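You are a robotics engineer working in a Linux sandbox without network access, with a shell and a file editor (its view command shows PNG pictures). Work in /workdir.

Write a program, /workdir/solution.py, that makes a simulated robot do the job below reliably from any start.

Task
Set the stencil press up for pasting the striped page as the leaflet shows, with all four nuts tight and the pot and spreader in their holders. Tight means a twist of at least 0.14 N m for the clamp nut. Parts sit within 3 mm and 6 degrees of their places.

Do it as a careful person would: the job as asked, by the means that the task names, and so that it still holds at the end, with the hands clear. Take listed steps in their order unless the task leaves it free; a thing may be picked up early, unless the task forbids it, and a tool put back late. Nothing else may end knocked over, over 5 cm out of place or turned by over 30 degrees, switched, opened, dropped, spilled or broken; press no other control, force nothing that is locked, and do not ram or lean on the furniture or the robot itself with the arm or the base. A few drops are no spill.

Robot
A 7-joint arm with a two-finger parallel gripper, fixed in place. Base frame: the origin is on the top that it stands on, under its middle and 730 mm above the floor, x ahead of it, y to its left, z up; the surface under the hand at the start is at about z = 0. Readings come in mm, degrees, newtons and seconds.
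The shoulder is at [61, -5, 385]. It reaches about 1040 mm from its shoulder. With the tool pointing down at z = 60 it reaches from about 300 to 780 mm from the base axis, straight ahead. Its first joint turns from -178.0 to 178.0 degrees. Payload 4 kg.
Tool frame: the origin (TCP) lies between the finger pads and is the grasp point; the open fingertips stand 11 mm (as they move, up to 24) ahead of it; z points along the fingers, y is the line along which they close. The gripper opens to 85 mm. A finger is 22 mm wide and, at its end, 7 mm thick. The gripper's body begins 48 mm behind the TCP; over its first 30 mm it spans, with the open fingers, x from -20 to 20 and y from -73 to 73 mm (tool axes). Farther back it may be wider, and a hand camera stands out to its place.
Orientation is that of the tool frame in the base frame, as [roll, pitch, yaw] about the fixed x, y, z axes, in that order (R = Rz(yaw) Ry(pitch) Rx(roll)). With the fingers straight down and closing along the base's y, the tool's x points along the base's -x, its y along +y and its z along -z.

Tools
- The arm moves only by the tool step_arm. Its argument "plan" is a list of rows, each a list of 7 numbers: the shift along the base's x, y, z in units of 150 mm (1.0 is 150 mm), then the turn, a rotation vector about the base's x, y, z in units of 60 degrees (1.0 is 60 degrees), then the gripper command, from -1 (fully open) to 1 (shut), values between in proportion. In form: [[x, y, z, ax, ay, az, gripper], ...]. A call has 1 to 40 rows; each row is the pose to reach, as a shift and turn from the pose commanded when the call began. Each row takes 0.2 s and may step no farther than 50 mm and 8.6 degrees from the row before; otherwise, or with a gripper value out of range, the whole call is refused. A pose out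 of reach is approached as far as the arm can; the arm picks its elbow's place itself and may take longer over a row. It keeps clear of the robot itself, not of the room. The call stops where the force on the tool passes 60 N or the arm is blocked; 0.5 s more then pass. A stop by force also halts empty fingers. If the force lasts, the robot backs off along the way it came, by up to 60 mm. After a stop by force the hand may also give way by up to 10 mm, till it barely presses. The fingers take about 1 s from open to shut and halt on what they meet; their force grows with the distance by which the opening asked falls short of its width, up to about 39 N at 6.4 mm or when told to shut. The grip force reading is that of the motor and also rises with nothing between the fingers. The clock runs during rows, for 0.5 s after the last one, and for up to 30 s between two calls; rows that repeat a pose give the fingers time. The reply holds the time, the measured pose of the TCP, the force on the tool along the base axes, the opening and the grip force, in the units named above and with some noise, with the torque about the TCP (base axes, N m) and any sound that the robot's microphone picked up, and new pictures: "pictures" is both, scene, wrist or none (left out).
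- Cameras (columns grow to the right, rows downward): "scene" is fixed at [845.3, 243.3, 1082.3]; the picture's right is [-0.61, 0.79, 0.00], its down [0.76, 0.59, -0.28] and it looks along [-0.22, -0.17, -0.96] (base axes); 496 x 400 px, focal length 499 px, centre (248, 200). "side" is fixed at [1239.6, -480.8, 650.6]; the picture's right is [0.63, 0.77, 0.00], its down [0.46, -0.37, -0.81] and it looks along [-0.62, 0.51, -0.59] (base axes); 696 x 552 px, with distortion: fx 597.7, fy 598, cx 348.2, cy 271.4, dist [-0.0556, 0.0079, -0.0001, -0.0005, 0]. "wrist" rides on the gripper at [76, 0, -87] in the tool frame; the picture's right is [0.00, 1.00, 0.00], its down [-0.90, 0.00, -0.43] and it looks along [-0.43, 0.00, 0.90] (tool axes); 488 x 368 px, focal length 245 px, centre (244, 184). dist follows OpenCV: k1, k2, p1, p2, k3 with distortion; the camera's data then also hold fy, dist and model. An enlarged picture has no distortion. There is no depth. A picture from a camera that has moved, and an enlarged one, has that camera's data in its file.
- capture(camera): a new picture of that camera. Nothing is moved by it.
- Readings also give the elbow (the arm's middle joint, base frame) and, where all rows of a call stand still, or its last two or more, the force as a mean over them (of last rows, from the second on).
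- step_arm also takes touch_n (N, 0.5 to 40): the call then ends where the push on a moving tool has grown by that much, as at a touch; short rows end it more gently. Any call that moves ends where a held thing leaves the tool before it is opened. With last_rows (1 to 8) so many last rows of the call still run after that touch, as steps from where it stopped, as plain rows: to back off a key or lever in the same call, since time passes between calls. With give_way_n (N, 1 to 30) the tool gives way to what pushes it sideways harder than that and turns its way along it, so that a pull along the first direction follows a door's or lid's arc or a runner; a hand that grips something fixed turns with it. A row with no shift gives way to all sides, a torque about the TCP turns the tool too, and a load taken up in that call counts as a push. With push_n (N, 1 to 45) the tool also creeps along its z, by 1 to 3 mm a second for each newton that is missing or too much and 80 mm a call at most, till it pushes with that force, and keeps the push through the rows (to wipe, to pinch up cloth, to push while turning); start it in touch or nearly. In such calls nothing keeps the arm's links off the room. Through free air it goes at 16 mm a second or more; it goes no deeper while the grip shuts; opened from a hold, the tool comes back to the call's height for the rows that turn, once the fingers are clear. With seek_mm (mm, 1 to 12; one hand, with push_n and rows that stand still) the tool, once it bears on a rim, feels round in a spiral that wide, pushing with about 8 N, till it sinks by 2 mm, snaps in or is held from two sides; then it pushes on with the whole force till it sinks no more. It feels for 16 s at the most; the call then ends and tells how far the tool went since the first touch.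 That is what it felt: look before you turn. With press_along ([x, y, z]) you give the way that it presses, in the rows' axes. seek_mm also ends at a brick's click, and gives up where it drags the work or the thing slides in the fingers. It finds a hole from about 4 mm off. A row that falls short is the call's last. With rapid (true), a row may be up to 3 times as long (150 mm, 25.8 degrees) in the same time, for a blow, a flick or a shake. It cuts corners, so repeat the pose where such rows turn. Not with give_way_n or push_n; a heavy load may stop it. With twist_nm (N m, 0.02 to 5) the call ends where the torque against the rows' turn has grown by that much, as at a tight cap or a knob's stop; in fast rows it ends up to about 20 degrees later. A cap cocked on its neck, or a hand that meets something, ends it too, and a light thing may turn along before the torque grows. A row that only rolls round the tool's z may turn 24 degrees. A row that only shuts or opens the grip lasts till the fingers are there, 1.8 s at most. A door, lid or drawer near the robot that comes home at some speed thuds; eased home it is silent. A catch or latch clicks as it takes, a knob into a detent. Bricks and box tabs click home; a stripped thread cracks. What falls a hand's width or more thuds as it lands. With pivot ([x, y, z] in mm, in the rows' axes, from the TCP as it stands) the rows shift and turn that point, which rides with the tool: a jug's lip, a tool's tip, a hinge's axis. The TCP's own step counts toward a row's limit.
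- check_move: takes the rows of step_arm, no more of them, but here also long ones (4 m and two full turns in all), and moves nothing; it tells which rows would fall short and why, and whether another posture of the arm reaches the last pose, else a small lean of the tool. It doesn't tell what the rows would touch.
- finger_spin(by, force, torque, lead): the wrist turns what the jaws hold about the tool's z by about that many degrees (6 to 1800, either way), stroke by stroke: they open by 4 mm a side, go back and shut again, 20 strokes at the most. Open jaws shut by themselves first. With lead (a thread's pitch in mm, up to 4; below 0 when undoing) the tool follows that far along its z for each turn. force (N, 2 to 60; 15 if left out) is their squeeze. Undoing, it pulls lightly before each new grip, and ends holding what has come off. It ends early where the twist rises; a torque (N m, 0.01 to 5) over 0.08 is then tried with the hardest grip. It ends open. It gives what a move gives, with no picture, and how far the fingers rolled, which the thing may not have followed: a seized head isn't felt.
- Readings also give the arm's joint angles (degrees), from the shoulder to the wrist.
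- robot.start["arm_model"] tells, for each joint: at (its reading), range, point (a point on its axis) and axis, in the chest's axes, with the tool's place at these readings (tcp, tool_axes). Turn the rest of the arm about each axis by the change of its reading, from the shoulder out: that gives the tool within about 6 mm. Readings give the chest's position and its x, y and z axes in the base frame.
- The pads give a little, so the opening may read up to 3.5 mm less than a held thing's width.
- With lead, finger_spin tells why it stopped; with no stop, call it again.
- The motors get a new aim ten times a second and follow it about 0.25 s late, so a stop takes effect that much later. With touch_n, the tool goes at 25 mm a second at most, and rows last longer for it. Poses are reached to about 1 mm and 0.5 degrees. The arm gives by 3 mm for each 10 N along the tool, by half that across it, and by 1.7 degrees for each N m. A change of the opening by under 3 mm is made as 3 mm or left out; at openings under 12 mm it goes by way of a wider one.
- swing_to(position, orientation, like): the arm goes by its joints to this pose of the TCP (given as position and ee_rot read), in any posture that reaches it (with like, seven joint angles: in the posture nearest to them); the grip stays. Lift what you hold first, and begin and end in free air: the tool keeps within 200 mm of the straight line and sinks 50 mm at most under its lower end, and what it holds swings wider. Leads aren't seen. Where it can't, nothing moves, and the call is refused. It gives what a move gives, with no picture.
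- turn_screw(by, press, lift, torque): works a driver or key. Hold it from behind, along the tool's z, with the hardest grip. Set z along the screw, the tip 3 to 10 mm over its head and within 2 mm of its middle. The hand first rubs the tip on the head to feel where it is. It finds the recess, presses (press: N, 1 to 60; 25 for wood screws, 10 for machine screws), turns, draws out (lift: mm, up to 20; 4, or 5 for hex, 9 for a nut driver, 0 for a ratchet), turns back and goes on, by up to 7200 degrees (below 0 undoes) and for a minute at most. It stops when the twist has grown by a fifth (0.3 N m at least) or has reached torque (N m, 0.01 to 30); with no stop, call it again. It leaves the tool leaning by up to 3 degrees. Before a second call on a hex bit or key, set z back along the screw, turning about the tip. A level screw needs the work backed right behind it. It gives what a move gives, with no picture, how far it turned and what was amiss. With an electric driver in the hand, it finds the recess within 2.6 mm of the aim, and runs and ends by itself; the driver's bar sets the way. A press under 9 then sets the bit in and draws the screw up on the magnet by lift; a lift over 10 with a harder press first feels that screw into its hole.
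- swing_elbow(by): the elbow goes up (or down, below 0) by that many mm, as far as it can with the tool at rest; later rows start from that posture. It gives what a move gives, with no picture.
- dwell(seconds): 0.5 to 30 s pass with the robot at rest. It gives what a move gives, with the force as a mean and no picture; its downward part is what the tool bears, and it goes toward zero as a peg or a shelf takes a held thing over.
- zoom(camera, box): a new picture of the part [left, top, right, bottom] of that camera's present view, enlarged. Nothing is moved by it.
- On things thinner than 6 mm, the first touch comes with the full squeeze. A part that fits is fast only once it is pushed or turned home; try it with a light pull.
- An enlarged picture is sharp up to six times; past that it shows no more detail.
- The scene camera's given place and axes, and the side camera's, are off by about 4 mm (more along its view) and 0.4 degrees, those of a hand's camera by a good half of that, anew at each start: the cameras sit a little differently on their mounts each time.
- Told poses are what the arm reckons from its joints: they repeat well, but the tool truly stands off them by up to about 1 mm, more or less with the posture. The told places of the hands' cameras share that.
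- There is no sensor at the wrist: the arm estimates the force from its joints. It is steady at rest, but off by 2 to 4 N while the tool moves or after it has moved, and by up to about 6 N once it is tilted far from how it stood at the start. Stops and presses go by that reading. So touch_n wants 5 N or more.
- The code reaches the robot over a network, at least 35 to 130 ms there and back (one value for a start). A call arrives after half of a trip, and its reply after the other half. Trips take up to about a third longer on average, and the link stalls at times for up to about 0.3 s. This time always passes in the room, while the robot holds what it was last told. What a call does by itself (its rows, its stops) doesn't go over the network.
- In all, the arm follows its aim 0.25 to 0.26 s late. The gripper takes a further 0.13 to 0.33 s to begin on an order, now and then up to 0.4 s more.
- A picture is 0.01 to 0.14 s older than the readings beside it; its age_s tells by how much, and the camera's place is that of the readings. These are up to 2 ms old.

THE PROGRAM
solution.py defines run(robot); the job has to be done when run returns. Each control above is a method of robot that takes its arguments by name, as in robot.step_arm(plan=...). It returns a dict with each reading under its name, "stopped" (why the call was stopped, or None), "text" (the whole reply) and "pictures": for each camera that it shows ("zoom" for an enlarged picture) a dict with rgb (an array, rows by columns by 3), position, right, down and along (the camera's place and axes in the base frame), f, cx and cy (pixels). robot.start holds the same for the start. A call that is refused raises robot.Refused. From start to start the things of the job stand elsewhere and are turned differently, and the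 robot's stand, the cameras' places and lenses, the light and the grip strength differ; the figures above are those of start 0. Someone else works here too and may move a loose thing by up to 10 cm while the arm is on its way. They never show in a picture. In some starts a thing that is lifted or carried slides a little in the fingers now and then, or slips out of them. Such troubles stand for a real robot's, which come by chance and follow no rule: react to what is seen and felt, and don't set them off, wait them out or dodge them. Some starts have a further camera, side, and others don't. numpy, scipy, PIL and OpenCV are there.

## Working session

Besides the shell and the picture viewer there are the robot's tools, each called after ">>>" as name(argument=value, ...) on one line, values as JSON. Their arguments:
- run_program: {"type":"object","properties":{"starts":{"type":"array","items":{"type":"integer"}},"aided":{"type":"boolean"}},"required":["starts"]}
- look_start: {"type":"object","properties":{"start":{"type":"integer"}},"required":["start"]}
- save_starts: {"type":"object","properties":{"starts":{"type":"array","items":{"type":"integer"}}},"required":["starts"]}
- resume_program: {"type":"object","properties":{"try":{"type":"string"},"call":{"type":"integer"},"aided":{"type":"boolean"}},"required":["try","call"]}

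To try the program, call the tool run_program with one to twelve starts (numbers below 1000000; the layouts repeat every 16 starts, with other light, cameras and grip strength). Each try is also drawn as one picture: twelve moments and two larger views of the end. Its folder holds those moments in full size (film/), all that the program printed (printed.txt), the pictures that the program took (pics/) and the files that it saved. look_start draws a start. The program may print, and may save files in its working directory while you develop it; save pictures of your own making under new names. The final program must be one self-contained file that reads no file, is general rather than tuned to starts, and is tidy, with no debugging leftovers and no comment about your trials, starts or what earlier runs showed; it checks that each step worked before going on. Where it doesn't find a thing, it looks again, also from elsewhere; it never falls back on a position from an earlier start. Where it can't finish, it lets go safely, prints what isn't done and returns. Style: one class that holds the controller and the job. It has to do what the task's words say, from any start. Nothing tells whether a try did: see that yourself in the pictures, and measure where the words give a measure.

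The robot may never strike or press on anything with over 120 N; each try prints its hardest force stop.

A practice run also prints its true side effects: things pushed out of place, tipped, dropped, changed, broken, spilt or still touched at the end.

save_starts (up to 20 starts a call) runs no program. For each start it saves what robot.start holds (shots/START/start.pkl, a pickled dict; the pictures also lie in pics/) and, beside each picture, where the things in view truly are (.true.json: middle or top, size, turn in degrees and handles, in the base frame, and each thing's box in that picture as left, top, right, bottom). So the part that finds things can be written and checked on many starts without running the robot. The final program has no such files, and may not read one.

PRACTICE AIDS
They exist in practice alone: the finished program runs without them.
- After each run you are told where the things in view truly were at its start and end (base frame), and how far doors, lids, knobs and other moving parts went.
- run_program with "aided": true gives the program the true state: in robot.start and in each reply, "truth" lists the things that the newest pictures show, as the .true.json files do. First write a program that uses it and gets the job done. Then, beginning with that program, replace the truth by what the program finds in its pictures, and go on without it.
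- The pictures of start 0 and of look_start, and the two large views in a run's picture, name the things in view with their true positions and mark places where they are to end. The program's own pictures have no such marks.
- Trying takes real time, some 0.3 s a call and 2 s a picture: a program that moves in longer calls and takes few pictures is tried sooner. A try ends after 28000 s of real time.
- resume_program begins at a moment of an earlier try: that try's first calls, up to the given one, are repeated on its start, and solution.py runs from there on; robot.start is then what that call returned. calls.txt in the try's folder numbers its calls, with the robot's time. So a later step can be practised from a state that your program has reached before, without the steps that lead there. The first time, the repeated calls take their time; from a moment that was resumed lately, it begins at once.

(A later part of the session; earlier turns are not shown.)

```bash
cd /workdir && cat src/30_vision* src/50_plan*
```

```text
    # ------------------------------------------------------------ pictures

    @staticmethod
    def camera_pose(picture):
        pose = shift(picture["position"])
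        axes = np.array([picture["right"], picture["down"], picture["along"]]).T
        pose[:3, :3] = Rotation.from_matrix(axes).as_matrix()
        return pose

    def view_of(self, picture, on_hand=True):
        told = self.camera_pose(picture)
        return Record(image=cv2.GaussianBlur(picture["rgb"].astype(np.float32), (0, 0), 0.8),
                      told=told, tool=told @ inverse(CAMERA) if on_hand else self.tool,
                      on_hand=on_hand, opening=self.opening, focal=picture["f"],
                      centre=np.array([picture["cx"], picture["cy"]]) - 0.5)

    def eye(self, view):
        """The pose of the camera that took a view."""
        return view.told @ self.mount if view.on_hand else view.told

    def project(self, view, points):
        local = carry(inverse(self.eye(view)), points)
        return view.centre + view.focal * local[..., :2] / np.maximum(local[..., 2:], 1)

    def ray(self, view, pixels):
        flat = (np.asarray(pixels, float) - view.centre) / view.focal
        local = np.concatenate([flat, np.ones_like(flat[..., :1])], -1)
        return unit(local @ self.eye(view)[:3, :3].T)

    def on_level(self, view, pixels, height):
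        """Where the rays through pixels meet a level plane."""
        origin, rays = self.eye(view)[:3, 3], self.ray(view, pixels)
        return origin + rays * (height - origin[2]) / np.minimum(rays[..., 2:], -0.05)

    @staticmethod
    def colours(image, pixels):
        """The colours at an array of rows of pixels."""
        pixels = pixels.astype(np.float32)
        return cv2.remap(image, pixels[..., 0], pixels[..., 1], cv2.INTER_LINEAR)

    @staticmethod
    def in_frame(view, pixels, margin=2):
        size = np.array(view.image.shape[1::-1])
        return ((pixels >= margin) & (pixels <= size - 1 - margin)).all(-1)

    @staticmethod
    def hand_solids(view):
        ends, links = fingers(view.opening)
        solids = posed(ends + links + WRIST, view.tool)
        solids[:, 3:6] += [0.8, 0.2, 0.8]
        return solids

    def look(self, points=None):
        """A picture of the hand camera: whole, or enlarged round some points."""
        if points is None:
            return self.view_of(self.robot.capture(camera="wrist")["pictures"]["wrist"])
        whole = self.robot.start["pictures"]["wrist"]
        size = np.array(whole["rgb"].shape[1::-1], float)
        frame = Record(told=self.tool @ CAMERA, on_hand=True, focal=whole["f"],
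                       centre=np.array([whole["cx"], whole["cy"]]))
        pixels = np.clip(self.project(frame, points), 0, size)
        low, high = pixels.min(0), pixels.max(0)
        half = size / 2 * np.clip(((high - low + 22) / size).max(), 1 / 6, 1)
        middle = np.clip((low + high) / 2, half, size - half)
        if half[0] > 0.47 * size[0]:
            return self.look()
        area = np.concatenate([middle - half, middle + half]).round().tolist()
        return self.view_of(self.robot.zoom(camera="wrist", box=area)["pictures"]["zoom"])

    # ------------------------------------------------------------ fitting edges

    def visible_edges(self, kind, pose, view, others):
        """The edge samples of a thing that a view should show, in the thing's frame."""
        edges = SHAPES[kind].edges
        eye = self.eye(view)[:3, 3]
        sight = unit(carry(inverse(pose), eye) - edges[:, :3])
        a, b = (edges[:, 6:9] * sight).sum(1), (edges[:, 9:12] * sight).sum(1)
        sort = edges[:, 18]
        outline = (a * b < 0) & (sort != PRINTED)
        crease = (np.minimum(a, b) > 0.15) & (sort == SHARP)
        edges = edges.copy()
        edges[crease, 15:18] = ANY
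        keep = outline | crease | ((a > 0.17) & (sort == PRINTED))
        keep &= np.abs((edges[:, 3:6] * sight).sum(1)) < 0.97
        keep &= self.in_frame(view, self.project(view, carry(pose, edges[:, :3])), 5)
        edges, sight = edges[keep], sight[keep]
        if not len(edges):
            return edges
        lifted = carry(pose, edges[:, :3] + 0.5 * edges[:, 12:15] + 1.2 * sight)
        own = [] if kind == "leaflet" else [posed(SHAPES[kind].solids, pose)]
        solids = np.vstack([others, self.hand_solids(view)] + own)
        solids = solids[solids[:, 2] + np.linalg.norm(solids[:, 3:6], axis=1) > lifted[:, 2].min()]
        return edges[~hidden(solids, eye, lifted)]

    def match_edges(self, edges, pose, view, reach):
        """Searches the picture across each edge sample, as far as the reach (mm)."""
        points = carry(pose, edges[:, :3])
        pixels = self.project(view, points)
        along, outward = (self.project(view, carry(pose, edges[:, :3] + 0.1 * way)) - pixels
                          for way in (edges[:, 3:6], edges[:, 12:15]))
        along = unit(along)
        normals = along[:, ::-1] * [1, -1]
        normals *= np.where((normals * outward).sum(1) < 0, -1, 1)[:, None]
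        scale = view.focal / carry(inverse(self.eye(view)), points)[:, 2]
        span = np.maximum(reach * scale, 2.0)
        step = np.maximum(span / 12, 0.5)
        offsets = np.arange(-14, 15) * step[:, None]
        line = pixels[:, None] + offsets[..., None] * normals[:, None]
        aside = (along * np.maximum(step, 1)[:, None])[:, None]
        profile = sum(self.colours(view.image, line + k * aside) for k in (-1, 0, 1)) / 3
        profile /= profile.mean(1, keepdims=True) + 25
        change = (profile[:, 4:] + profile[:, 3:-1] - profile[:, 1:-3] - profile[:, :-4]) / 2
        cue = edges[:, 15:18]
        known = np.abs(cue).sum(1) > 0
        strength = np.where(known[:, None], (change * cue[:, None]).sum(2),
                            np.linalg.norm(change, axis=2) / 2)
        strength *= self.in_frame(view, line[:, :-4], 0) & self.in_frame(view, line[:, 4:], 0)
        offsets = offsets[:, 2:-2]
        peaks = (strength[:, 1:-1] >= strength[:, :-2]) & (strength[:, 1:-1] > strength[:, 2:])
        rating = peaks * strength[:, 1:-1] * np.exp(-(offsets[:, 1:-1] / span[:, None]) ** 2)
        rating *= np.abs(offsets[:, 1:-1]) <= span[:, None]
        rows, best = np.arange(len(edges)), rating.argmax(1) + 1
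        before, peak, after = (strength[rows, best + k] for k in (-1, 0, 1))
        fine = 0.5 * (before - after) / np.minimum(before - 2 * peak + after, -1e-6)
        found = offsets[rows, best] + np.clip(fine, -1, 1) * step
        weight = np.clip((peak - 0.012) / 0.04, 0, 1) * (rating.max(1) > 0)
        return Record(view=view, points=edges[:, :3], normals=normals, scale=scale, span=span,
                      pixels=pixels + found[:, None] * normals, weight=weight, known=known,
                      swells=scale * (edges[:, 18] != PRINTED))

    def misses(self, match, pose):
        """How many pixels each sample lies off the edge that was found for it."""
        pixels = self.project(match.view, carry(pose, match.points))
        return ((pixels - match.pixels) * match.normals).sum(1)

    @staticmethod
    def trust(match, misses, reach):
        """Robust weights of matched samples; far off, only edges of known colour count fully."""
        share = np.where(match.known | (reach < 1.3), 1.0, 0.25)
        noise = np.hypot(0.7, 0.3 * reach * match.scale)
        return match.weight * share / (1 + (misses / noise) ** 2) ** 2 / noise ** 2

    def fit(self, kind, guess, views, reach, spread, axes=None, without=None):
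        """The pose of a thing that best explains the views, and the share of edges that agree.

        spread tells how far the guess may be off along and about the axes of a frame. Outlines
        may seem a little swollen or shrunk, so that is fitted too rather than taken for depth.
        """
        others = self.solids(kind if kind in ("press", "leaflet") else without)
        others = others[others[:, 3:6].max(1) < 500]
        if self.held is not None and self.held is not without:
            others = np.vstack([others, posed(SHAPES[self.held.kind].solids,
                                              self.tool @ self.held.in_hand)])
        whiten = np.eye(7) / SWELL
        whiten[:6, :6] = np.kron(np.eye(2), np.eye(3) if axes is None else axes[:3, :3].T)
        whiten[:6] /= np.array(spread, float)[:, None]
        prior = whiten.T @ whiten
        pose, swell, matches = guess, 0.0, []
        reaches = [reach * 0.7 ** k for k in range(12) if reach * 0.7 ** k > 0.55] + [0.5, 0.5]
        for reach in reaches:
            seen = [(self.visible_edges(kind, pose, view, others), view) for view in views]
            matches = [self.match_edges(edges, pose, view, reach) for edges, view in seen
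                       if len(edges) > 4]
            for _ in range(3):
                normal = prior.copy()
                pull = prior @ np.hstack([*difference(guess, pose), swell])
                for match in matches:
                    misses = self.misses(match, pose) + swell * match.swells
                    slopes = np.column_stack([self.slopes(match, pose), match.swells])
                    weights = self.trust(match, misses, reach) * max(1, reach) ** 2
                    weighted = slopes.T * weights * min(1, 50 / len(weights))
                    normal += weighted @ slopes
                    pull += weighted @ misses
                step = -np.linalg.solve(normal, pull)
                pose, swell = moved(pose, step[:3], step[3:6]), swell + step[6]
        self.swell = swell  # DEV
        return pose, self.agreement(matches, pose, swell)

    def agreement(self, matches, pose, swell):
        """The share of edges that lie where they should, as a mean over two crossing directions
        in which straight lines alone count for little."""
        expected, met = 3 * np.eye(2), np.zeros((2, 2))
        for match in matches:
            near = np.abs(self.misses(match, pose) + swell * match.swells) < 1 + 0.25 * match.scale
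            expected += match.normals.T @ match.normals
            met += (match.normals.T * match.weight * near) @ match.normals
        self.old = np.trace(met) / (np.trace(expected) + 2)  # DEV
        return np.sqrt(max(np.linalg.det(met), 0) / np.linalg.det(expected))

    def slopes(self, match, pose):
        """How the misses change with a shift and a turn of the pose."""
        eye = self.eye(match.view)
        points = carry(pose, match.points)
        local = carry(inverse(eye), points)
        depthwise = -(match.normals * local[:, :2]).sum(1) / local[:, 2]
        by_shift = np.column_stack([match.normals, depthwise]) @ eye[:3, :3].T
        by_shift *= (match.view.focal / local[:, 2])[:, None]
        return np.hstack([by_shift, np.radians(np.cross(points - pose[:3, 3], by_shift))])

    def calibrate(self, views):
        """Finds how the camera sits on its mount, together with the pose of the press."""
        def varied(step):
            mount = start_mount @ moved(np.eye(4), step[:3], step[3:6])
            return mount, moved(start_press, step[6:9], step[9] * Z)

        start_mount, start_press, state = self.mount, self.press, np.zeros(10)
        prior = np.diag(1 / np.array([3, 3, 3, 0.4, 0.4, 0.4, 10, 10, 0.06, 3]) ** 2)
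        nothing = STAND
        for reach in (18, 13, 9, 6, 4, 3, 2, 1.5, 1, 0.7, 0.5):
            seen = [(self.visible_edges("press", self.press, view, nothing), view) for view in views]
            matches = [self.match_edges(edges, self.press, view, reach) for edges, view in seen
                       if len(edges) > 4]

            def all_misses(step):
                self.mount, self.press = varied(step)
                return [self.misses(match, self.press) for match in matches]

            for _ in range(3):
                nudged = [np.concatenate(all_misses(state + 0.01 * way)) for way in np.eye(10)]
                misses = all_misses(state)
                weights = np.concatenate([self.trust(match, miss, reach)
                                          for match, miss in zip(matches, misses)])
                weights *= 0.2 * max(1, reach) ** 2
                misses = np.concatenate(misses)
                slopes = (np.array(nudged) - misses) / 0.01
                state = state - np.linalg.solve((slopes * weights) @ slopes.T + prior,
                                                (slopes * weights) @ misses + prior @ state)
            self.mount, self.press = varied(state)
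        return np.mean(np.abs(misses) < 1.2)


    # ------------------------------------------------------------ choosing grips

    def approaches(self, part, rest, drop=0.0, skew=0):
        """The cost of each grip (rows) in each symmetric way (columns) on a part that is at rest
        in a pose, or is let go a little above it. Fingers set askew turn the part as they shut."""
        table = grips(part.kind)
        pose = moved(rest, drop * Z)
        gripped = moved(levelled(part.kind, pose), 0, skew * Z) if skew else pose
        openings = np.minimum(table.opening + 0.7 * abs(skew), 85)
        tools = (gripped @ np.array(SYMMETRIES[part.kind]))[None] @ table.tool[:, None]
        tilt = np.degrees(np.arccos(np.clip(-tools[..., 2, 2], -1, 1)))
        costs = np.full(tilt.shape, np.inf)
        steep = tilt < 66
        costs[steep] = self.strain(tools[steep]) + (tilt[steep] / 30) ** 2
        costs += 0.1 * (3 - (tools[..., :3, :3] * self.tool[:3, :3]).sum((2, 3)))
        for tool in self.shunned:
            alike = ramp((tools[..., :3, :3] * tool[:3, :3]).sum((2, 3)), 2, 3)
            costs += 4 * alike * (np.linalg.norm(tools[..., :3, 3] - tool[:3, 3], axis=2) < 40)
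        solids = self.solids(part)
        near = solids[gaps(solids, pose[None, :3, 3])[:, 0] < SHAPES[part.kind].radius + 40]
        for opening, width in set(zip(openings, table.width)):
            chosen = np.isfinite(costs) & ((openings == opening) & (table.width == width))[:, None]
            if not chosen.any():
                continue
            tips = np.array([[x, side * y, fingertip(width)] for x in (-11, 0, 11)
                             for side in BOTH_SIDES for y in (width / 2 + 2, opening / 2 + 7.5)])
            points = tips @ tools[chosen][:, :3, :3].transpose(0, 2, 1) + tools[chosen][:, None, :3, 3]
            below, around = (np.min([gaps(solid[None], points.reshape(-1, 3) + rise * Z)
                                     .reshape(len(points), -1).min(1) for solid in near], axis=0)
                             for rise in (0, 5))
            costs[chosen] += np.where(below < 1.2, np.inf, 0.5 * np.maximum(2.8 - below, 0) ** 2
                                      + 0.3 * np.maximum(6 - around, 0))
        return Record(part=part, rest=rest, pose=pose, tools=tools, openings=openings,
                      costs=costs + drop / 2, solids=solids, checked=set())

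    def squeeze(self, tool, opening, solids):
        """A cost for how narrowly the whole hand and arm get to a tool pose, and away from it."""
        backed = tool @ shift(0, 0, -BACK)
        above = self.raised(backed, opening)
        if not np.isfinite(self.strain(above)):
            return np.inf
        way = [tool, tool @ shift(0, 0, -BACK / 2), *(moved(backed, z * Z) for z in (0, 15, 35))]
        arm_room = min(self.arm_room(self.joint_angles(pose)) for pose in (tool, above))
        for body_gap, cost in ((7, 0), (3, 8)):
            if arm_room > 2 and all(self.hand_fits(pose, opening, solids, 0.8, body_gap)
                                    for pose in way):
                return cost
        return np.inf

    def confirmed(self, options, row):
        """The best tool pose for a grip; None if a closer check has just raised its cost."""
        family = grips(options.part.kind).family
        column = options.costs[row].argmin()
        tool = options.tools[row, column]
        if (row, column) not in options.checked:
            options.checked.add((row, column))
            itself = posed(SHAPES[options.part.kind].solids, options.pose)
            cost = self.squeeze(tool, options.openings[row], np.vstack([options.solids, itself]))
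            if cost > 0:
                options.costs[family == family[row], column] += cost
                return None
        return tool

    def best_move(self, source, target):
        """The best grip that suits a part both where it is and where it is to go, or None."""
        table = grips(source.part.kind)
        while True:
            totals = table.cost + source.costs.min(1) + target.costs.min(1)
            row = totals.argmin()
            if not np.isfinite(totals[row]):
                return None
            start, end = self.confirmed(source, row), self.confirmed(target, row)
            if start is not None and end is not None:
                return Record(cost=totals[row], start=start, end=end, source=source.rest,
                              target=target.rest, drop=distance(target.pose, target.rest),
                              in_hand=inverse(table.tool[row]), width=table.width[row],
                              gape=source.openings[row], opening=target.openings[row],
                              staging=False)

    def free_spots(self, part):
        """Places on the board, in easy reach, where a part can be put down for a new grip."""
        spots = carry(self.press, plan_grid(-340, 340, -80, 120, 20, BOARD_TOP)).reshape(-1, 3)
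        solids = self.solids(part)
        solids = solids[solids[:, 2] + solids[:, 5] > BOARD_TOP + 0.5]
        room = gaps(solids, spots + 3 * Z).min(0) - SHAPES[part.kind].radius
        costs = np.abs(np.linalg.norm((spots - self.shoulder)[:, :2], axis=1) - 480) / 100
        costs += np.maximum(50 - room, 0) / 12 + np.linalg.norm(spots - part.pose[:3, 3], axis=1) / 900
        costs[room < 8] = np.inf
        for _ in range(3):
            if np.isfinite(costs.min()):
                spot = spots[costs.argmin()]
                costs[np.linalg.norm(spots - spot, axis=1) < 110] = np.inf
                yield shift(spot)

    def gentlest_move(self, source, rest, drops):
        """The best move to a place of rest, with the least drop that leaves the fingers room."""
        for drop in drops:
            move = self.best_move(source, self.approaches(source.part, rest, drop))
            if move is not None:
                return move
        return None

    def plan(self, part, step):
        """The next move for a part, with the fingers as square to it as may be; or None."""
        for skew in (0,) if part.kind in ("page", "stencil") else (0, 20, -20, 40, -40):
            source = self.approaches(part, part.pose, skew=skew)
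            if self.best_move(source, source) is not None:
                move = self.next_move(source, step)
                if move is not None:
                    return move
        return None

    def next_move(self, source, step):
        """The best move for a part: to its place, or to a spot that brings that within reach."""
        part = source.part
        goal = self.approaches(part, self.press @ step.place, 3.5 * (part.kind == "pin"))
        best = self.best_move(source, goal)
        for spot in self.free_spots(part):
            if best is not None and best.cost < 9 + 4 * best.staging:
                break
            for way in STAGES[part.kind]:
                change = difference(self.nearest(part.kind, spot @ way, part.pose), part.pose)
                first = self.gentlest_move(source, spot @ way,
                                           (0, 4, 8) if part.kind in ("pin", "nut") else (0,))
                if first is None or np.linalg.norm(change) < 12:
                    continue
                second = self.best_move(self.approaches(part, spot @ way), goal)
                first.staging = True
                first.cost += 4 + (50 - 20 * way[2, 2] if second is None else second.cost)
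                if best is None or first.cost < best.cost:
                    best = first
        return best
```

```bash
cd /workdir && cat src/40_find*
```

```text
    # ------------------------------------------------------------ finding things

    def sightings(self, kind, view, frame, region, least, count):
        """Where a thing's colours show in a region of a level frame, the best places first."""
        look = LOOKS[kind]
        grid = plan_grid(*region, look.spacing, look.height)
        pixels = self.project(view, carry(frame, grid))
        valid = self.in_frame(view, pixels)
        if valid.sum() < 100:
            return []
        colours = self.colours(view.image, pixels) / self.white
        colours[~valid] = np.median(colours[valid].mean(1))
        maps = {tint: np.float32(share * valid)
                for tint, share in tints(np.float32(colours), look.spacing).items()}
        scores = np.array([sum(cv2.filter2D(maps[tint], -1, kernel, borderType=cv2.BORDER_CONSTANT)
                               for tint, kernel in stamps(kind, yaw).items())
                           for yaw in look.yaws]) * valid
        best, found = scores.max(0), []
        while len(found) < count and best.max() > least:
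            row, column = np.unravel_index(best.argmax(), best.shape)
            place = shift(grid[row, column]) @ turn(Z, look.yaws[scores[:, row, column].argmax()])
            found.append(frame @ place)
            if kind != "press": print(f"    sight {kind} {best.max():.2f} {place[:2, 3]}")  # DEV
            own = posed([look.patches[0][2]], place)
            best[gaps(own, grid.reshape(-1, 3)).reshape(best.shape) < 10] = 0
        return found

    def press_in(self, view):
        """The pose of the press that one view suggests, or None."""
        pixels = view.image.reshape(-1, 3)
        brightness = pixels.mean(1)
        low, high = np.percentile(brightness, (55, 92))
        self.white = np.median(pixels[(brightness >= low) & (brightness <= high)], axis=0)
        self.white /= self.white.mean()
        fits = []
        for sighting in self.sightings("press", view, np.eye(4), (-300, 1200, -900, 900), LOOKS["press"].least, 1):
            for way in (np.eye(4), shift(0, 40, 0) @ turn(Z, 180), turn(Z, 180)):
                self.press = sighting @ way @ shift(0, 0, -LOOKS["press"].height)
                fits.append(self.fit("press", self.press, [view], 20, (20, 20, 0.1, 0.1, 0.1, 4)))
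        return max(fits, key=lambda found: found[1])[0] if fits else None

    def overviews(self):
        """Views of the whole table: from the fixed cameras, then from the hand held high."""
        fixed = [name for name in ("scene", "side") if name in self.robot.start["pictures"]]
        for name in fixed:
            yield self.view_of(self.robot.start["pictures"][name], on_hand=False)
        for azimuth in (0, 45, -45):
            if self.swing(np.array([azimuth, 10, 0, 80, 0, 60, 0.0])):
                yield self.look()
                yield self.view_of(self.robot.capture(camera="scene")["pictures"]["scene"], False)

    def find_press(self):
        for overview in self.overviews():
            self.press, self.mount = self.press_in(overview), np.eye(4)
            if self.press is None:
                continue
            self.leaflet = self.press @ shift(0, 210, 0)
            views = [self.look() for pose in self.calibration_poses() if self.travel(pose)]
            if len(views) >= 3 and self.calibrate(views) > 0.7:
                table = carry(self.press, plan_grid(-300, 300, 190, 200, 10))
                pixels = [self.project(view, table) for view in views]
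                colours = np.vstack([self.colours(view.image, spots)[self.in_frame(view, spots)]
                                     for view, spots in zip(views, pixels)])
                self.white = np.median(colours / colours.mean(1, keepdims=True), axis=0)
                return
        raise RuntimeError("the press was not found")

    def calibration_poses(self):
        """Poses that look at the press with the hand turned and leaning in several ways."""
        middle = carry(self.press, (0, 0, PRESS_TOP))
        offset = middle - self.shoulder
        outward = turn(Z, np.degrees(np.arctan2(offset[1], offset[0])))
        side = 1 if self.posture(self.tool)[5] >= 0 else -1
        for twist, nod in ((100, 0), (0, 0), (-100, 0), (-90, 30)):
            for lean in (0, 8, -8, 16, -16, 25, 35, 45):
                pose = (outward @ turn(Y, -lean) @ turn(X, 180) @ turn(Z, -side * twist)
                        @ turn(Y, nod))
                pose[:3, 3] = middle - carry(pose @ CAMERA, 290 * Z)
                if self.strain(pose) < 4:
                    yield pose
                    break

    def find_leaflet(self):
        """The leaflet is in the arm's way: finds it by two of its dark pictures."""
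        inner, outer = (np.vstack([carry(LEAFLET_FACE, points + margin * normals)
                                   for points, normals in (polygon(corners, 12, 8)
                                                           for corners in LEAFLET_PICTURES)])
                        for margin in (-4, 5))
        guesses = np.array([self.press @ shift(x, y, 0) @ turn(Z, yaw) for x, y, yaw in product(
            range(-160, 161, 5), range(185, 300, 4), range(-15, 16, 3))])
        aim = carry(self.press, (0, 255, 50))
        for way in ((0, -0.6, 1), (0.4, -0.8, 1), (-0.4, -0.8, 1)):
            if not self.go_and_see(aim, 370, self.press[:3, :3] @ unit(np.array(way))):
                continue
            view = self.look()
            light = np.log(view.image.mean(2) + 4)
            dark, pale = (self.colours(light, self.project(
                view, points @ guesses[:, :3, :3].transpose(0, 2, 1) + guesses[:, None, :3, 3]))
                for points in (inner, outer))
            contrast = np.clip(pale - dark, -0.3, 0.3) * (np.minimum(pale, dark) > 0)
            pose, score = self.fit("leaflet", guesses[contrast.mean(1).argmax()], [view], 4,
                                   (5, 5, 0.1, 0.1, 0.1, 3))
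            print("leaflet", score, contrast.mean(1).max())  # DEV
            if score > 0.45:
                self.leaflet = pose
                return

    def go_and_see(self, point, how_far, way=Z):
        """Brings the hand camera to look at a point, as nearly from one way as it can."""
        cameras = np.array([aimed(turn(X, 180), 2, -way) @ spin @ turn(X, tilt) @ roll
                            for tilt in (0, 15, 30, 45) for spin in spins(8 if tilt else 1)
                            for roll in spins(12)])
        cameras[:, :3, 3] = point - how_far * cameras[:, :3, 2]
        tools = cameras @ inverse(CAMERA)
        aslant = np.degrees(np.arccos(np.clip(-cameras[:, :3, 2] @ way, -1, 1)))
        costs = self.strain(tools) + (aslant / 15) ** 2
        costs += np.abs(self.posture(tools)[:, 5] - self.posture(self.tool)[5]) / 200
        solids, tries = self.solids(), 0
        for index in np.argsort(costs)[:np.isfinite(costs).sum()]:
            if self.hand_fits(tools[index], self.opening, solids, 40, 40):
                tries += 1
                if self.travel(tools[index]):
                    return True
                if tries > 5:
                    break
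        return False

    def floor_under(self, point, without=None):
        heights = np.arange(60, -0.1, -0.25)
        column = np.array([[*point[:2], height] for height in heights])
        inside = gaps(self.solids(without), column).min(0) <= 0.01
        return heights[inside.argmax()] if inside.any() else 0.0

    def settled(self, kind, pose, score, view, without=None):
        """The pose laid level on what is under it, if the view agrees; else just resting on it."""
        level = levelled(kind, pose)
        skin = carry(level, SHAPES[kind].skin)
        sole = skin[skin[:, 2] < skin[:, 2].min() + 0.3]
        drop = sole[0, 2] - self.floor_under(sole.mean(0), without)
        sight = pose[:3, 3] - self.eye(view)[:3, 3]
        doubt = 2.5 + 0.015 * np.linalg.norm(sight)
        if np.linalg.norm(difference(pose, level)[1]) < 14 and abs(drop) < doubt:
            level = moved(level, -drop * sight / sight[2])
            level, level_score = self.fit(kind, level, [view], 1.5, (3, 3, 0.01, 0.01, 0.01, 5),
                                          without=without)
            # The spreader lies a little rolled, which does not matter to a grip on its handle.
            allowance = 0.1 if kind != "spreader" else 1 if abs(pose[2, 2]) < 0.08 else 0.25
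            if level_score > score - allowance:
                return level, max(score, level_score)
        if kind in ROUND or kind == "bar":
            solids, skin = self.solids(without), carry(pose, SHAPES[kind].skin)
            runs = np.arange(-doubt, doubt, 0.3)
            free = [clearance(solids, skin + run * unit(sight), 1) > -0.2 for run in runs]
            if any(free) and not free[-1]:
                pose = moved(pose, runs[np.flatnonzero(free)[-1]] * unit(sight))
        return pose, score

    def footholds(self, kind, sighting, view):
        """Where along the line of sight a thing would stand: on what lies under its middle, and
        on what lies under its highest end."""
        pixel = self.project(view, sighting[:3, 3])
        height = LOOKS[kind].height - BOARD_TOP
        line = np.array([self.on_level(view, pixel, floor + height) - height * Z
                         for floor in np.arange(40, -0.1, -0.5)])
        solids = self.solids()
        ends = 0.9 * SHAPES[kind].solids[0][4] * sighting[:3, 1]
        firsts = [np.append(gaps(solids, line + aside).min(0)[:-1] <= 0.01, True).argmax()
                  for aside in (0, ends, -ends)]
        return [moved(sighting, line[first] - sighting[:3, 3])
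                for first in dict.fromkeys([firsts[0], min(firsts)])]

    def tinted(self, kind, pose, view, without=None):
        """How well the colours fit. Lines on the pink board can pass for the spreader's edges,
        and a pin on its head has the outline of one that stands upright."""
        if kind not in TELLTALES:
            return 1.0
        points, tint, weight, wanted = TELLTALES[kind]
        points = carry(pose, points)
        pixels = self.project(view, points)
        screens = [self.solids(without), self.hand_solids(view)]
        if kind == "pin":
            screens.append(posed([cylinder(0, 0, 3.4, -15.5, -6)], pose))
        seen = self.in_frame(view, pixels) & ~hidden(np.vstack(screens), self.eye(view)[:3, 3], points)
        shares = tints(np.float32(self.colours(view.image, pixels[None]) / self.white), 30)[tint][0]
        return max(1 - weight * np.abs(shares - wanted)[seen].sum() / (seen.sum() + 1), 0)

    def in_sight(self, kind, pose, view):
        """The share of a part that a view could show at all."""
        eye = self.eye(view)[:3, 3]
        skin = carry(pose, SHAPES[kind].skin[::3])
        skin += 3 * unit(eye - skin)
        solids = np.vstack([self.solids(), self.hand_solids(view)])
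        return np.mean(self.in_frame(view, self.project(view, skin)) & ~hidden(solids, eye, skin))

    def recognise(self, kind, sighting, view):
        """Tries the ways in which a part may lie at a sighting; gives the best pose and score."""
        radius = SHAPES[kind].radius + 6
        close = self.look(carry(sighting, radius * np.vstack([np.eye(3)[:2], -np.eye(3)[:2]])))
        rests = list(RESTS[kind])
        if kind in ("nut", "pot", "bar"):
            rests += [shift(0, 0, 3) @ rests[0] @ spin @ turn(Y, 25)
                      for spin in spins(2 if kind == "bar" else 6)]
        best, best_score = sighting, 0.0
        for (index, rest), base in product(enumerate(rests), self.footholds(kind, sighting, view)):
            pose, score = self.fit(kind, base @ rest, [close], 8, (8, 8, 2.5, 10, 10, 10))
            if 0.25 < score < 0.8 and SHAPES[kind].radius > 40:
                pose, score = self.fit(kind, pose, [close], 6, (5, 5, 2.5, 10, 10, 10))
            pose, score = self.settled(kind, pose, score, close)
            score *= self.tinted(kind, pose, close) * min(self.in_sight(kind, pose, close) + 0.15, 1)
            afloat = clearance(self.solids(), carry(pose, SHAPES[kind].skin), 20)
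            score -= 0.04 * (index > 0) + 0.03 * max(0, afloat - 6)
            if score > best_score:
                best, best_score = pose, score
            if best_score > 0.83:
                break
        self.dev_seen(kind, best, best_score, close)  # DEV
        return best, best_score

    def loose(self, kind):
        taken = [step.part for step in self.steps]
        return [part for part in self.parts
                if part.kind == kind and not any(part is other for other in taken)]

    def lacking(self):
        """The kinds of which fewer parts are known than the job needs."""
        return [kind for kind in SYMMETRIES if sum(part.kind == kind for part in self.parts)
                < sum(step.kind == kind for step in self.steps)]

    def scan(self, region, kinds, least):
        """Adds the parts that the hand camera shows in a region; gives the doubtful sightings."""
        view = self.look()
        eye, doubts = self.eye(view)[:3, 3], []
        screens = np.vstack([self.hand_solids(view), STAND,
                             posed(SHAPES["leaflet"].solids, self.leaflet @ LEAFLET_FACE)])
        for kind in kinds:
            for sighting in self.sightings(kind, view, self.press, region, LOOKS[kind].least, 8):
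                point = sighting[None, :3, 3]
                beyond = self.on_level(view, self.project(view, point), 0)
                known = [posed(SHAPES[part.kind].solids, part.pose) for part in self.parts
                         if part.kind == kind or (part.kind in ROUND and kind in ROUND)]
                if (kind not in self.lacking() or hidden(screens, eye, point)[0]
                        or any(hidden(solids, eye, beyond)[0] for solids in known)):
                    continue
                pose, score = self.recognise(kind, sighting, view)
                if any(distance(pose, part.pose) < 12 for part in self.parts if part.kind == kind):
                    continue
                if score > least:
                    self.parts.append(Record(kind=kind, pose=pose, failures=0))
                elif score > 0.43:
                    doubts.append(Record(kind=kind, pose=pose, score=score))
        return doubts

    def survey(self, near=None):
        """Looks over the table till every part is known, beginning near a point if given."""
        stations = [] if near is None else [(*carry(inverse(self.press), near)[:2], 340, 0, 0)]
        stations += STATIONS
        self.set_opening(85)
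        for x, y, how_far, *slant in stations:
            if not self.lacking():
                return
            way = self.press[:3, :3] @ unit(np.array([*slant, 1.0]))
            if not self.go_and_see(carry(self.press, (x, y, BOARD_TOP)), how_far, way):
                continue
            region = (max(x - 270, -600), min(x + 270, 590), -215, 330)
            for doubt in sorted(self.scan(region, self.lacking(), SURE), key=lambda one: -one.score):
                point = doubt.pose[:3, 3]
                if doubt.kind in self.lacking() and self.go_and_see(
                        point, 190 + SHAPES[doubt.kind].radius, unit(Z + 0.5 * unit(point * [1, 1, 0]))):
                    x, y, _ = carry(inverse(self.press), point)
                    size = 35 + SHAPES[doubt.kind].radius
                    self.scan((x - size, x + size, y - size, y + size), [doubt.kind], LEAST_SCORE + 0.06)

    def measure(self, part, reach=8):
        """Measures a resting part from where the hand is; tells whether it is still there."""
        view = self.look(carry(part.pose, SHAPES[part.kind].skin * 1.1))

        def best_fit(ways):
            return max((self.fit(part.kind, part.pose @ way, [view], reach, (5, 5, 2, 6, 6, 8),
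                                 without=part) for way in ways), key=lambda found: found[1])

        pose, score = best_fit([np.eye(4), FLIP] if part.kind == "nut" else [np.eye(4)])
        if part.kind == "nut" and score < LEAST_SCORE:
            pose, score = best_fit([np.eye(4), *(spin @ turn(Y, 25) for spin in spins(6))])
        pose, score = self.settled(part.kind, pose, score, view, part)
        score *= self.tinted(part.kind, pose, view, part)
        self.dev_seen(part.kind, pose, score, view)  # DEV
        if score > LEAST_SCORE:
            part.pose = pose
        return score > LEAST_SCORE

    def look_anew(self, lost):
        """Forgets where a part and its loose neighbours were, and finds them again."""
        self.parts = [part for part in self.parts if any(part is step.part for step in self.steps)
                      or (part is not lost and not self.neighbours(part, lost))]
        self.survey(lost.pose[:3, 3])

    @staticmethod
    def neighbours(one, other):
        reach = SHAPES[one.kind].radius + SHAPES[other.kind].radius + 20
        return np.linalg.norm(one.pose[:2, 3] - other.pose[:2, 3]) < reach
```

```bash
cd /workdir && cat src/60_job*
```

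```text
    # ------------------------------------------------------------ picking and placing

    def raised(self, tool, opening, part=None):
        """The pose above a tool pose in which fingers and load are clear of the loose parts."""
        points = hand_skin(round(opening))[0]
        if part is not None:
            points = np.vstack([points, carry(part.in_hand, SHAPES[part.kind].skin)])
        return moved(tool, max(SAFE_HEIGHT - carry(tool, points)[:, 2].min(), 24) * Z)

    def rise(self):
        """Lifts the hand into free air, drawing a load out from under the robot's stand."""
        low, high = self.commanded, self.raised(self.commanded, self.opening, self.held)
        knee = moved(high, -20 * Z)
        if self.held is not None:
            load = carry(self.held.in_hand, SHAPES[self.held.kind].skin)
            while clearance(STAND, carry(high, load)) < 10:
                high = moved(high, 5 * X)
        self.follow(self.between(low, knee, 14) + self.between(knee, high, 14))

    def withdraw(self):
        """Draws the open fingers off a part, and lifts the hand."""
        backed = self.commanded @ shift(0, 0, -BACK)
        self.follow(self.between(self.commanded, backed, 5)
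                    + self.between(backed, self.raised(backed, self.opening), 14))

    def nudge(self, target, within):
        """Takes out most of what the arm stands off a position; its joints stick a little."""
        for _ in range(3):
            offset = target[:3, 3] - self.tool[:3, 3]
            if np.linalg.norm(offset[:2]) < within and abs(offset[2]) < 1:
                break
            self.glide(moved(self.commanded, 0.7 * offset))
            self.commanded = target.copy()

    def approach(self, part, step):
        """Brings the open hand over a part, planning anew on a closer look; gives the move."""
        for attempt in range(4):
            move = self.plan(part, step)
            if move is None:
                self.go_and_see(part.pose[:3, 3], 200 + SHAPES[part.kind].radius)
                if not self.measure(part):
                    self.look_anew(part)
                return None
            self.dev_move(part, move)  # DEV
            self.set_opening(move.gape)
            before = self.tool
            if not self.travel(self.raised(move.start @ shift(0, 0, -BACK), move.gape)):
                self.shunned.append(move.start)
                return None
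            if attempt > 0 and np.abs(difference(before, self.tool)).max() < 17:
                return move
            if not self.measure(part):
                self.shunned.append(move.start)
                self.look_anew(part)
                return None
            if attempt > 0 and distance(move.source, part.pose) < 2.5:
                return move
        return None

    def pick(self, part, move):
        """Takes a part as planned and lifts it; tells whether the hand holds it."""
        if self.glide(move.start @ shift(0, 0, -BACK), 5, touch_n=9) or not self.measure(part, 4):
            return self.missed(part, move)
        target = part.pose @ inverse(move.source) @ move.start
        offset, spin = difference(move.start, target)
        if np.linalg.norm(offset) > 4 or np.linalg.norm(spin) > 7:
            self.rise()
            return False
        target = moved(move.start, offset, spin if part.kind not in ROUND else (0, 0, 0))
        self.nudge(target @ shift(0, 0, -BACK), 1.0)
        if self.glide(target, 2.5, touch_n=8):
            if self.tool[2, 3] > target[2, 3] + 3:
                return self.missed(part, move)
            self.glide(moved(self.commanded, 1.2 * Z))
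        self.set_opening(0)
        self.dev_say("gripped")  # DEV
        if not -5 < self.opening - move.width < 2.5:
            self.set_opening(move.gape)
            return self.missed(part, move)
        self.held = part
        part.in_hand = move.in_hand.copy()
        part.in_hand[[0, 2], 3] += (inverse(self.tool) @ target)[[0, 2], 3]
        part.width = self.opening
        self.glide(moved(self.commanded, 6 * Z), 3)
        self.rise()
        return self.holding()

    def missed(self, part, move):
        """Backs away from a grip that failed, and looks at how things now lie."""
        self.shunned.append(move.start)
        self.withdraw()
        self.look_anew(part)
        return False

    def holding(self):
        """Whether the part is still between the fingers; looks for it if it is not."""
        if self.held is not None and self.opening < self.held.width - 3:
            part, self.held = self.held, None
            print(f"The {part.kind} slipped out of the fingers.")
            part.pose = self.tool @ part.in_hand
            self.rise()
            self.look_anew(part)
        return self.held is not None

    def views_of(self, kind, pose, place):
        """Pictures of a part, and of the press round its place."""
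        skin = carry(pose, SHAPES[kind].skin * 1.1)
        around = carry(place, 70 * np.vstack([np.eye(3)[:2], -np.eye(3)[:2]]))
        views = [self.look(np.vstack([skin, around]))]
        if SHAPES[kind].radius < 20:
            views.append(self.look(np.vstack([skin, carry(place, SHAPES[kind].skin)])))
        return views

    def press_here(self, views):
        """The pose of the press as the arm reckons it in its present posture. If the press has
        been shifted, it is taken to be there from now on, with all that is set up on it."""
        spread = (1.3, 1.3, 0.3, 0.1, 0.1, 0.3)
        pose, score = self.fit("press", self.press, views, 3, spread)
        self.dev_seen("press", pose, score, views[0])  # DEV
        if score > 0.4:
            return pose
        views = [self.look()]
        pose, score = self.fit("press", self.press, views, 3, spread)
        self.dev_seen("press", pose, score, views[0])  # DEV
        if score > 0.4:
            return pose
        pose, score = self.fit("press", self.press, views, 22, (15, 15, 0.3, 0.1, 0.1, 3))
        self.dev_seen("press", pose, score, views[0])  # DEV
        if score > LEAST_SCORE:
            print("  PRESS MOVED")  # DEV
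            for part in (step.part for step in self.steps if step.part is not None):
                part.pose = pose @ inverse(self.press) @ part.pose
            self.press = pose
        return self.press

    def measure_held(self, views):
        """Measures how the part sits in the fingers; tells whether it was made out."""
        part, tool = self.held, views[0].tool
        roll, tilt, swings = 0.6, 6, (15, -15, 32, -32)
        if part.kind == "spreader":
            # Its round handle may roll, and a tilt towards the camera would not show.
            roll, tilt, swings = 6, 1.2, ()
        expected = tool @ part.in_hand
        pose, score = self.fit(part.kind, expected, views, 3,
                               (0.5, 0.3, 0.5, roll, tilt / 4, roll), tool, part)
        offset, spin = difference(expected, pose)
        strayed = np.linalg.norm(offset) > 1.5 or np.linalg.norm(spin) > 3
        if strayed or score < 0.65:
            to_beat = score + (-0.05 if strayed else 0.1)
            pad = shift(0, 0, fingertip(part.width) - 4)
            for guess in (expected, moved(expected, -6 * Z),
                          *(tool @ pad @ turn(Y, swing) @ inverse(pad) @ part.in_hand
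                            for swing in swings)):
                other, other_score = self.fit(part.kind, guess, views, 8,
                                              (1.5, 0.3, 3, roll, tilt, roll), tool, part)
                if other_score > to_beat:
                    pose, score, to_beat = other, other_score, other_score
                if min(to_beat, other_score) > 0.75:
                    break
        self.dev_seen(part.kind, pose, score, views[-1], True)  # DEV
        if score > 0.4:
            part.in_hand = inverse(tool) @ pose
        return score > 0.4

    @staticmethod
    def nearest(kind, place, pose):
        """Of the poses in which a part is at a place, the one that is least turned from a pose."""
        ways = [place @ way for way in SYMMETRIES[kind]]
        best = max(ways, key=lambda way: np.trace(way[:3, :3].T @ pose[:3, :3]))
        if kind in ROUND:
            best[:3, :3] = aimed(pose, 2, best[:3, 2])[:3, :3]
        return best

    def line_up(self, place, height, on_press):
        """Holds the part that far above a place in the press frame; gives the tool's pose for
        the place itself."""
        part = self.held
        views = self.views_of(part.kind, self.tool @ part.in_hand, self.press @ place)
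        place = (self.press_here(views) if on_press else self.press) @ place
        if not self.measure_held(views):
            return None
        end = self.nearest(part.kind, place, self.tool @ part.in_hand) @ inverse(part.in_hand)
        if angle_between(end[:3, 2], self.tool[:3, 2]) > 25 or not np.isfinite(self.strain(end)):
            return None
        self.commanded = self.tool.copy()
        above = moved(end, height * Z)
        level = moved(above, max(self.tool[2, 3] - above[2, 3], 0) * Z)
        if not self.follow(self.between(self.tool, level, 5) + self.between(level, above, 5),
                           touch_n=9):
            self.nudge(above, 0.5 if height < 12 else 0.8)
        return end

    def let_go(self, opening):
        part, self.held = self.held, None
        part.pose = self.tool @ part.in_hand
        self.set_opening(opening)
        self.withdraw()

    def put_down(self, tool, rest, opening, drop=0.0):
        """Sets the held part down on the table; the tool's pose for that is roughly known."""
        part = self.held
        arrived = self.travel(self.raised(tool, part.width, part))
        if not self.holding():
            return
        if not arrived:
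            raise RuntimeError(f"there is no way to put the {part.kind} down")
        end = self.line_up(inverse(self.press) @ rest, 6 + drop, False)
        self.glide(moved(tool if end is None else end, -1.5 * Z), 1.5, touch_n=6)
        self.dev_say("put down")  # DEV
        if self.holding():
            self.let_go(opening)
            part.pose[2, 3] = rest[2, 3]
            if not self.measure(part):
                self.look_anew(part)

    def insert(self, step, move):
        """Lowers the held part into its place; tells whether it went in."""
        part, short = self.held, max(2.2, move.drop + 1)
        if not self.travel(self.raised(moved(move.end, (step.entry - 8) * Z), move.width, part)):
            return False
        for attempt in range(3):
            for height in (step.entry + 4, step.entry + 1.5)[attempt > 0:]:
                end = self.line_up(step.place, height, True) if self.holding() else None
                if end is None:
                    return False
            self.dev_say("lined up", end)  # DEV
            self.glide(moved(end, -2 * Z), 1.2, touch_n=7)
            self.dev_say("lowered", end)  # DEV
            if part.kind in ("pin", "nut", "spreader") and self.tool[2, 3] - end[2, 3] > short:
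                self.follow([self.commanded] * 2, push_n=8, seek_mm=3, press_along=[0, 0, -1])
                print(self.reading["text"][:700])  # DEV
                self.commanded = self.tool.copy()
                self.dev_say("sought", end)  # DEV
            if self.tool[2, 3] - end[2, 3] < short:
                return self.holding()
            self.glide(moved(self.commanded, (end[2, 3] + step.entry + 3 - self.tool[2, 3]) * Z), 4)
        return False

    def fetch(self, part, step):
        """Takes a part one move nearer to its place."""
        move = self.approach(part, step)
        if move is None or not self.pick(part, move):
            part.failures += 1
        elif move.staging:
            self.put_down(move.end, move.target, move.opening, move.drop)
        elif self.insert(step, move):
            self.let_go(move.opening)
        elif self.holding():
            self.shunned.append(move.end)
            self.rise()
            self.put_down(move.start, move.source, move.opening)

    # ------------------------------------------------------------ the job

    def gauge(self, step, part, lowest=0.0):
        """How far above its place a part stands; None unless it is seen upright and in line."""
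        for slant in (None, (0, -1, 1), (1, -0.3, 1), (-1, -0.3, 1)):
            place = self.press @ step.place
            if slant and not self.go_and_see(place[:3, 3], 170 + SHAPES[part.kind].radius,
                                             self.press[:3, :3] @ unit(np.array(slant))):
                continue
            height = np.clip(part.pose[2, 3] - place[2, 3], lowest, 0)
            views = self.views_of(part.kind, moved(place, height * Z), place)
            place = self.press_here(views) @ step.place
            guess = self.nearest(part.kind, moved(place, height * Z), part.pose)
            spread = (step.play / 3, step.play / 3, 2, 1, 1, 6 if part.kind == "spreader" else 3)
            pose, score = self.fit(part.kind, guess, views, 4, spread, without=part)
            self.dev_seen(part.kind, pose, score, views[-1])  # DEV
            offset, spin = difference(self.nearest(part.kind, place, pose), pose)
            print("gauge", offset, spin, score)  # DEV
            if (score > LEAST_SCORE and np.linalg.norm(offset[:2]) < step.play + 0.7
                    and lowest - 1.6 < offset[2] < 1.6 and np.linalg.norm(spin) < 5.5):
                part.pose = self.press @ step.place @ inverse(place) @ pose
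                return offset[2]
        return None

    def lower_over(self, step, height, ways):
        """Lowers the open, upright hand till the TCP is so far above a place; gives that pose."""
        choices = step.place @ shift(0, 0, height) @ np.array(ways) @ FLIP
        tools = self.press @ choices
        turning = 3 - (tools[:, :3, :3] * self.tool[:3, :3]).sum((1, 2))
        best = (self.strain(tools) + turning).argmin()
        self.set_opening(34)
        if not self.travel(moved(tools[best], 24 * Z)):
            return None
        tool = self.press_here([self.look()]) @ choices[best]
        self.nudge(moved(tool, 14 * Z), 0.5)
        if self.glide(tool, 3, touch_n=8):
            self.withdraw()
            return None
        return tool

    def square_blade(self, step):
        """The spreader's round handle rolls in the fingers, and a pinch on its blade turns it back;
        tells whether the blade came to lie flat between them."""
        if self.lower_over(step, 72, spins(2)) is None:
            return False
        self.set_opening(0)
        self.dev_say("pinched")  # DEV
        flat = 1 < self.opening < 3.5
        self.set_opening(34)
        self.withdraw()
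        return flat

    def twist(self, angle, torque):
        """Turns the nut between the fingers; tells whether the twist rose to the torque."""
        self.note(self.robot.finger_spin(by=angle, force=15, torque=torque, lead=1))
        self.commanded = self.tool.copy()
        self.dev_say(f"spun {self.reading['fingers rolled']} {torque}")  # DEV
        return "rose to the torque" in (self.reading["stopped"] or "")

    def spin_down(self, step, part, height):
        """Turns a nut down its stud; tells whether it then withstands a second hard twist. A weak
        grip slides round the nut before the first of the twists is reached."""
        tool, sunk = self.lower_over(step, height + 22, spins(24)), 0.0
        if tool is None:
            return False
        turns = max(height + THREAD, 0) + 1.3
        while sunk < turns - 0.1:
            self.nudge(moved(self.commanded, tool[:3, 3] - sunk * Z - self.commanded[:3, 3]), 0.4)
            self.twist(min(360 * (turns - sunk), 1800), TWISTS[0])
            sunk += max(self.reading["fingers rolled"], 20) / 360
            if self.reading["stopped"]:
                break
        tight = any(self.twist(45, torque) for torque in TWISTS)
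        part.pose = moved(part.pose, -min(sunk, max(height + THREAD, 0)) * Z)
        self.set_opening(36)
        self.withdraw()
        return tight

    def fasten(self, step, part):
        """Whether a part that seems to be at its place is truly home; a nut is tightened first."""
        if part.kind == "spreader" and not (self.square_blade(step) or self.square_blade(step)):
            return False
        height = self.gauge(step, part, -THREAD * (part.kind == "nut"))
        if height is None or part.kind != "nut":
            return height is not None
        for _ in range(4):
            tight = self.spin_down(step, part, height)
            self.gauge(step, part, -THREAD)
            height = part.pose[2, 3] - (self.press @ step.place)[2, 3]
            if tight and height < 1.3 - THREAD:
                return True
        # A nut that is on its thread cannot be lifted off for a new attempt.
        step.loose = height < -1.3
        return step.loose

    def do(self, step):
        """Works at one step of the leaflet till its part is seen to be home."""
        self.shunned, searches = [], 0
        for _ in range(16):
            place = self.press @ step.place
            if not self.loose(step.kind):
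                searches += 1
                if searches > 2:
                    raise RuntimeError(f"no {step.kind} was found")
                # A part that has dropped into its place is not picked out by the survey.
                self.parts.append(Record(kind=step.kind, pose=place, failures=0))
            part = min(self.loose(step.kind), key=lambda one: (
                distance(one.pose, place) > 9, one.failures, distance(one.pose, self.tool)))
            if distance(part.pose, place) < 9:
                if self.fasten(step, part):
                    step.part = part
                    return
                if not self.measure(part):
                    self.look_anew(part)
                    continue
            self.fetch(part, step)
        raise RuntimeError(f"the {step.kind} could not be placed")

    def stand_clear(self):
        """Sets down whatever the hand holds, and takes the hand well away from the work."""
        if self.held is not None:
            self.glide(moved(self.commanded, -self.tool[2, 3] * Z), 3, touch_n=6)
            self.let_go(self.held.width + 14)
        self.glide(moved(self.commanded, 50 * Z))
        self.set_opening(85)
        if self.press is not None:
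            self.go_and_see(carry(self.press, (0, 0, PRESS_TOP)), 380)

    def run(self):
        try:
            self.find_press()
            self.find_leaflet()
            self.survey()
            for step in self.steps:
                self.do(step)
        except (RuntimeError, self.robot.Refused) as trouble:
            print(f"Stopped, because {trouble}.")
        left = [f"tightening a {step.kind}" if step.loose else f"placing the {step.kind}"
                for step in self.steps if step.part is None or step.loose]
        print(f"Not done: {', '.join(left)}." if left else "The press is set up.")
        self.stand_clear()


def run(robot):
    PressSetter(robot).run()
```

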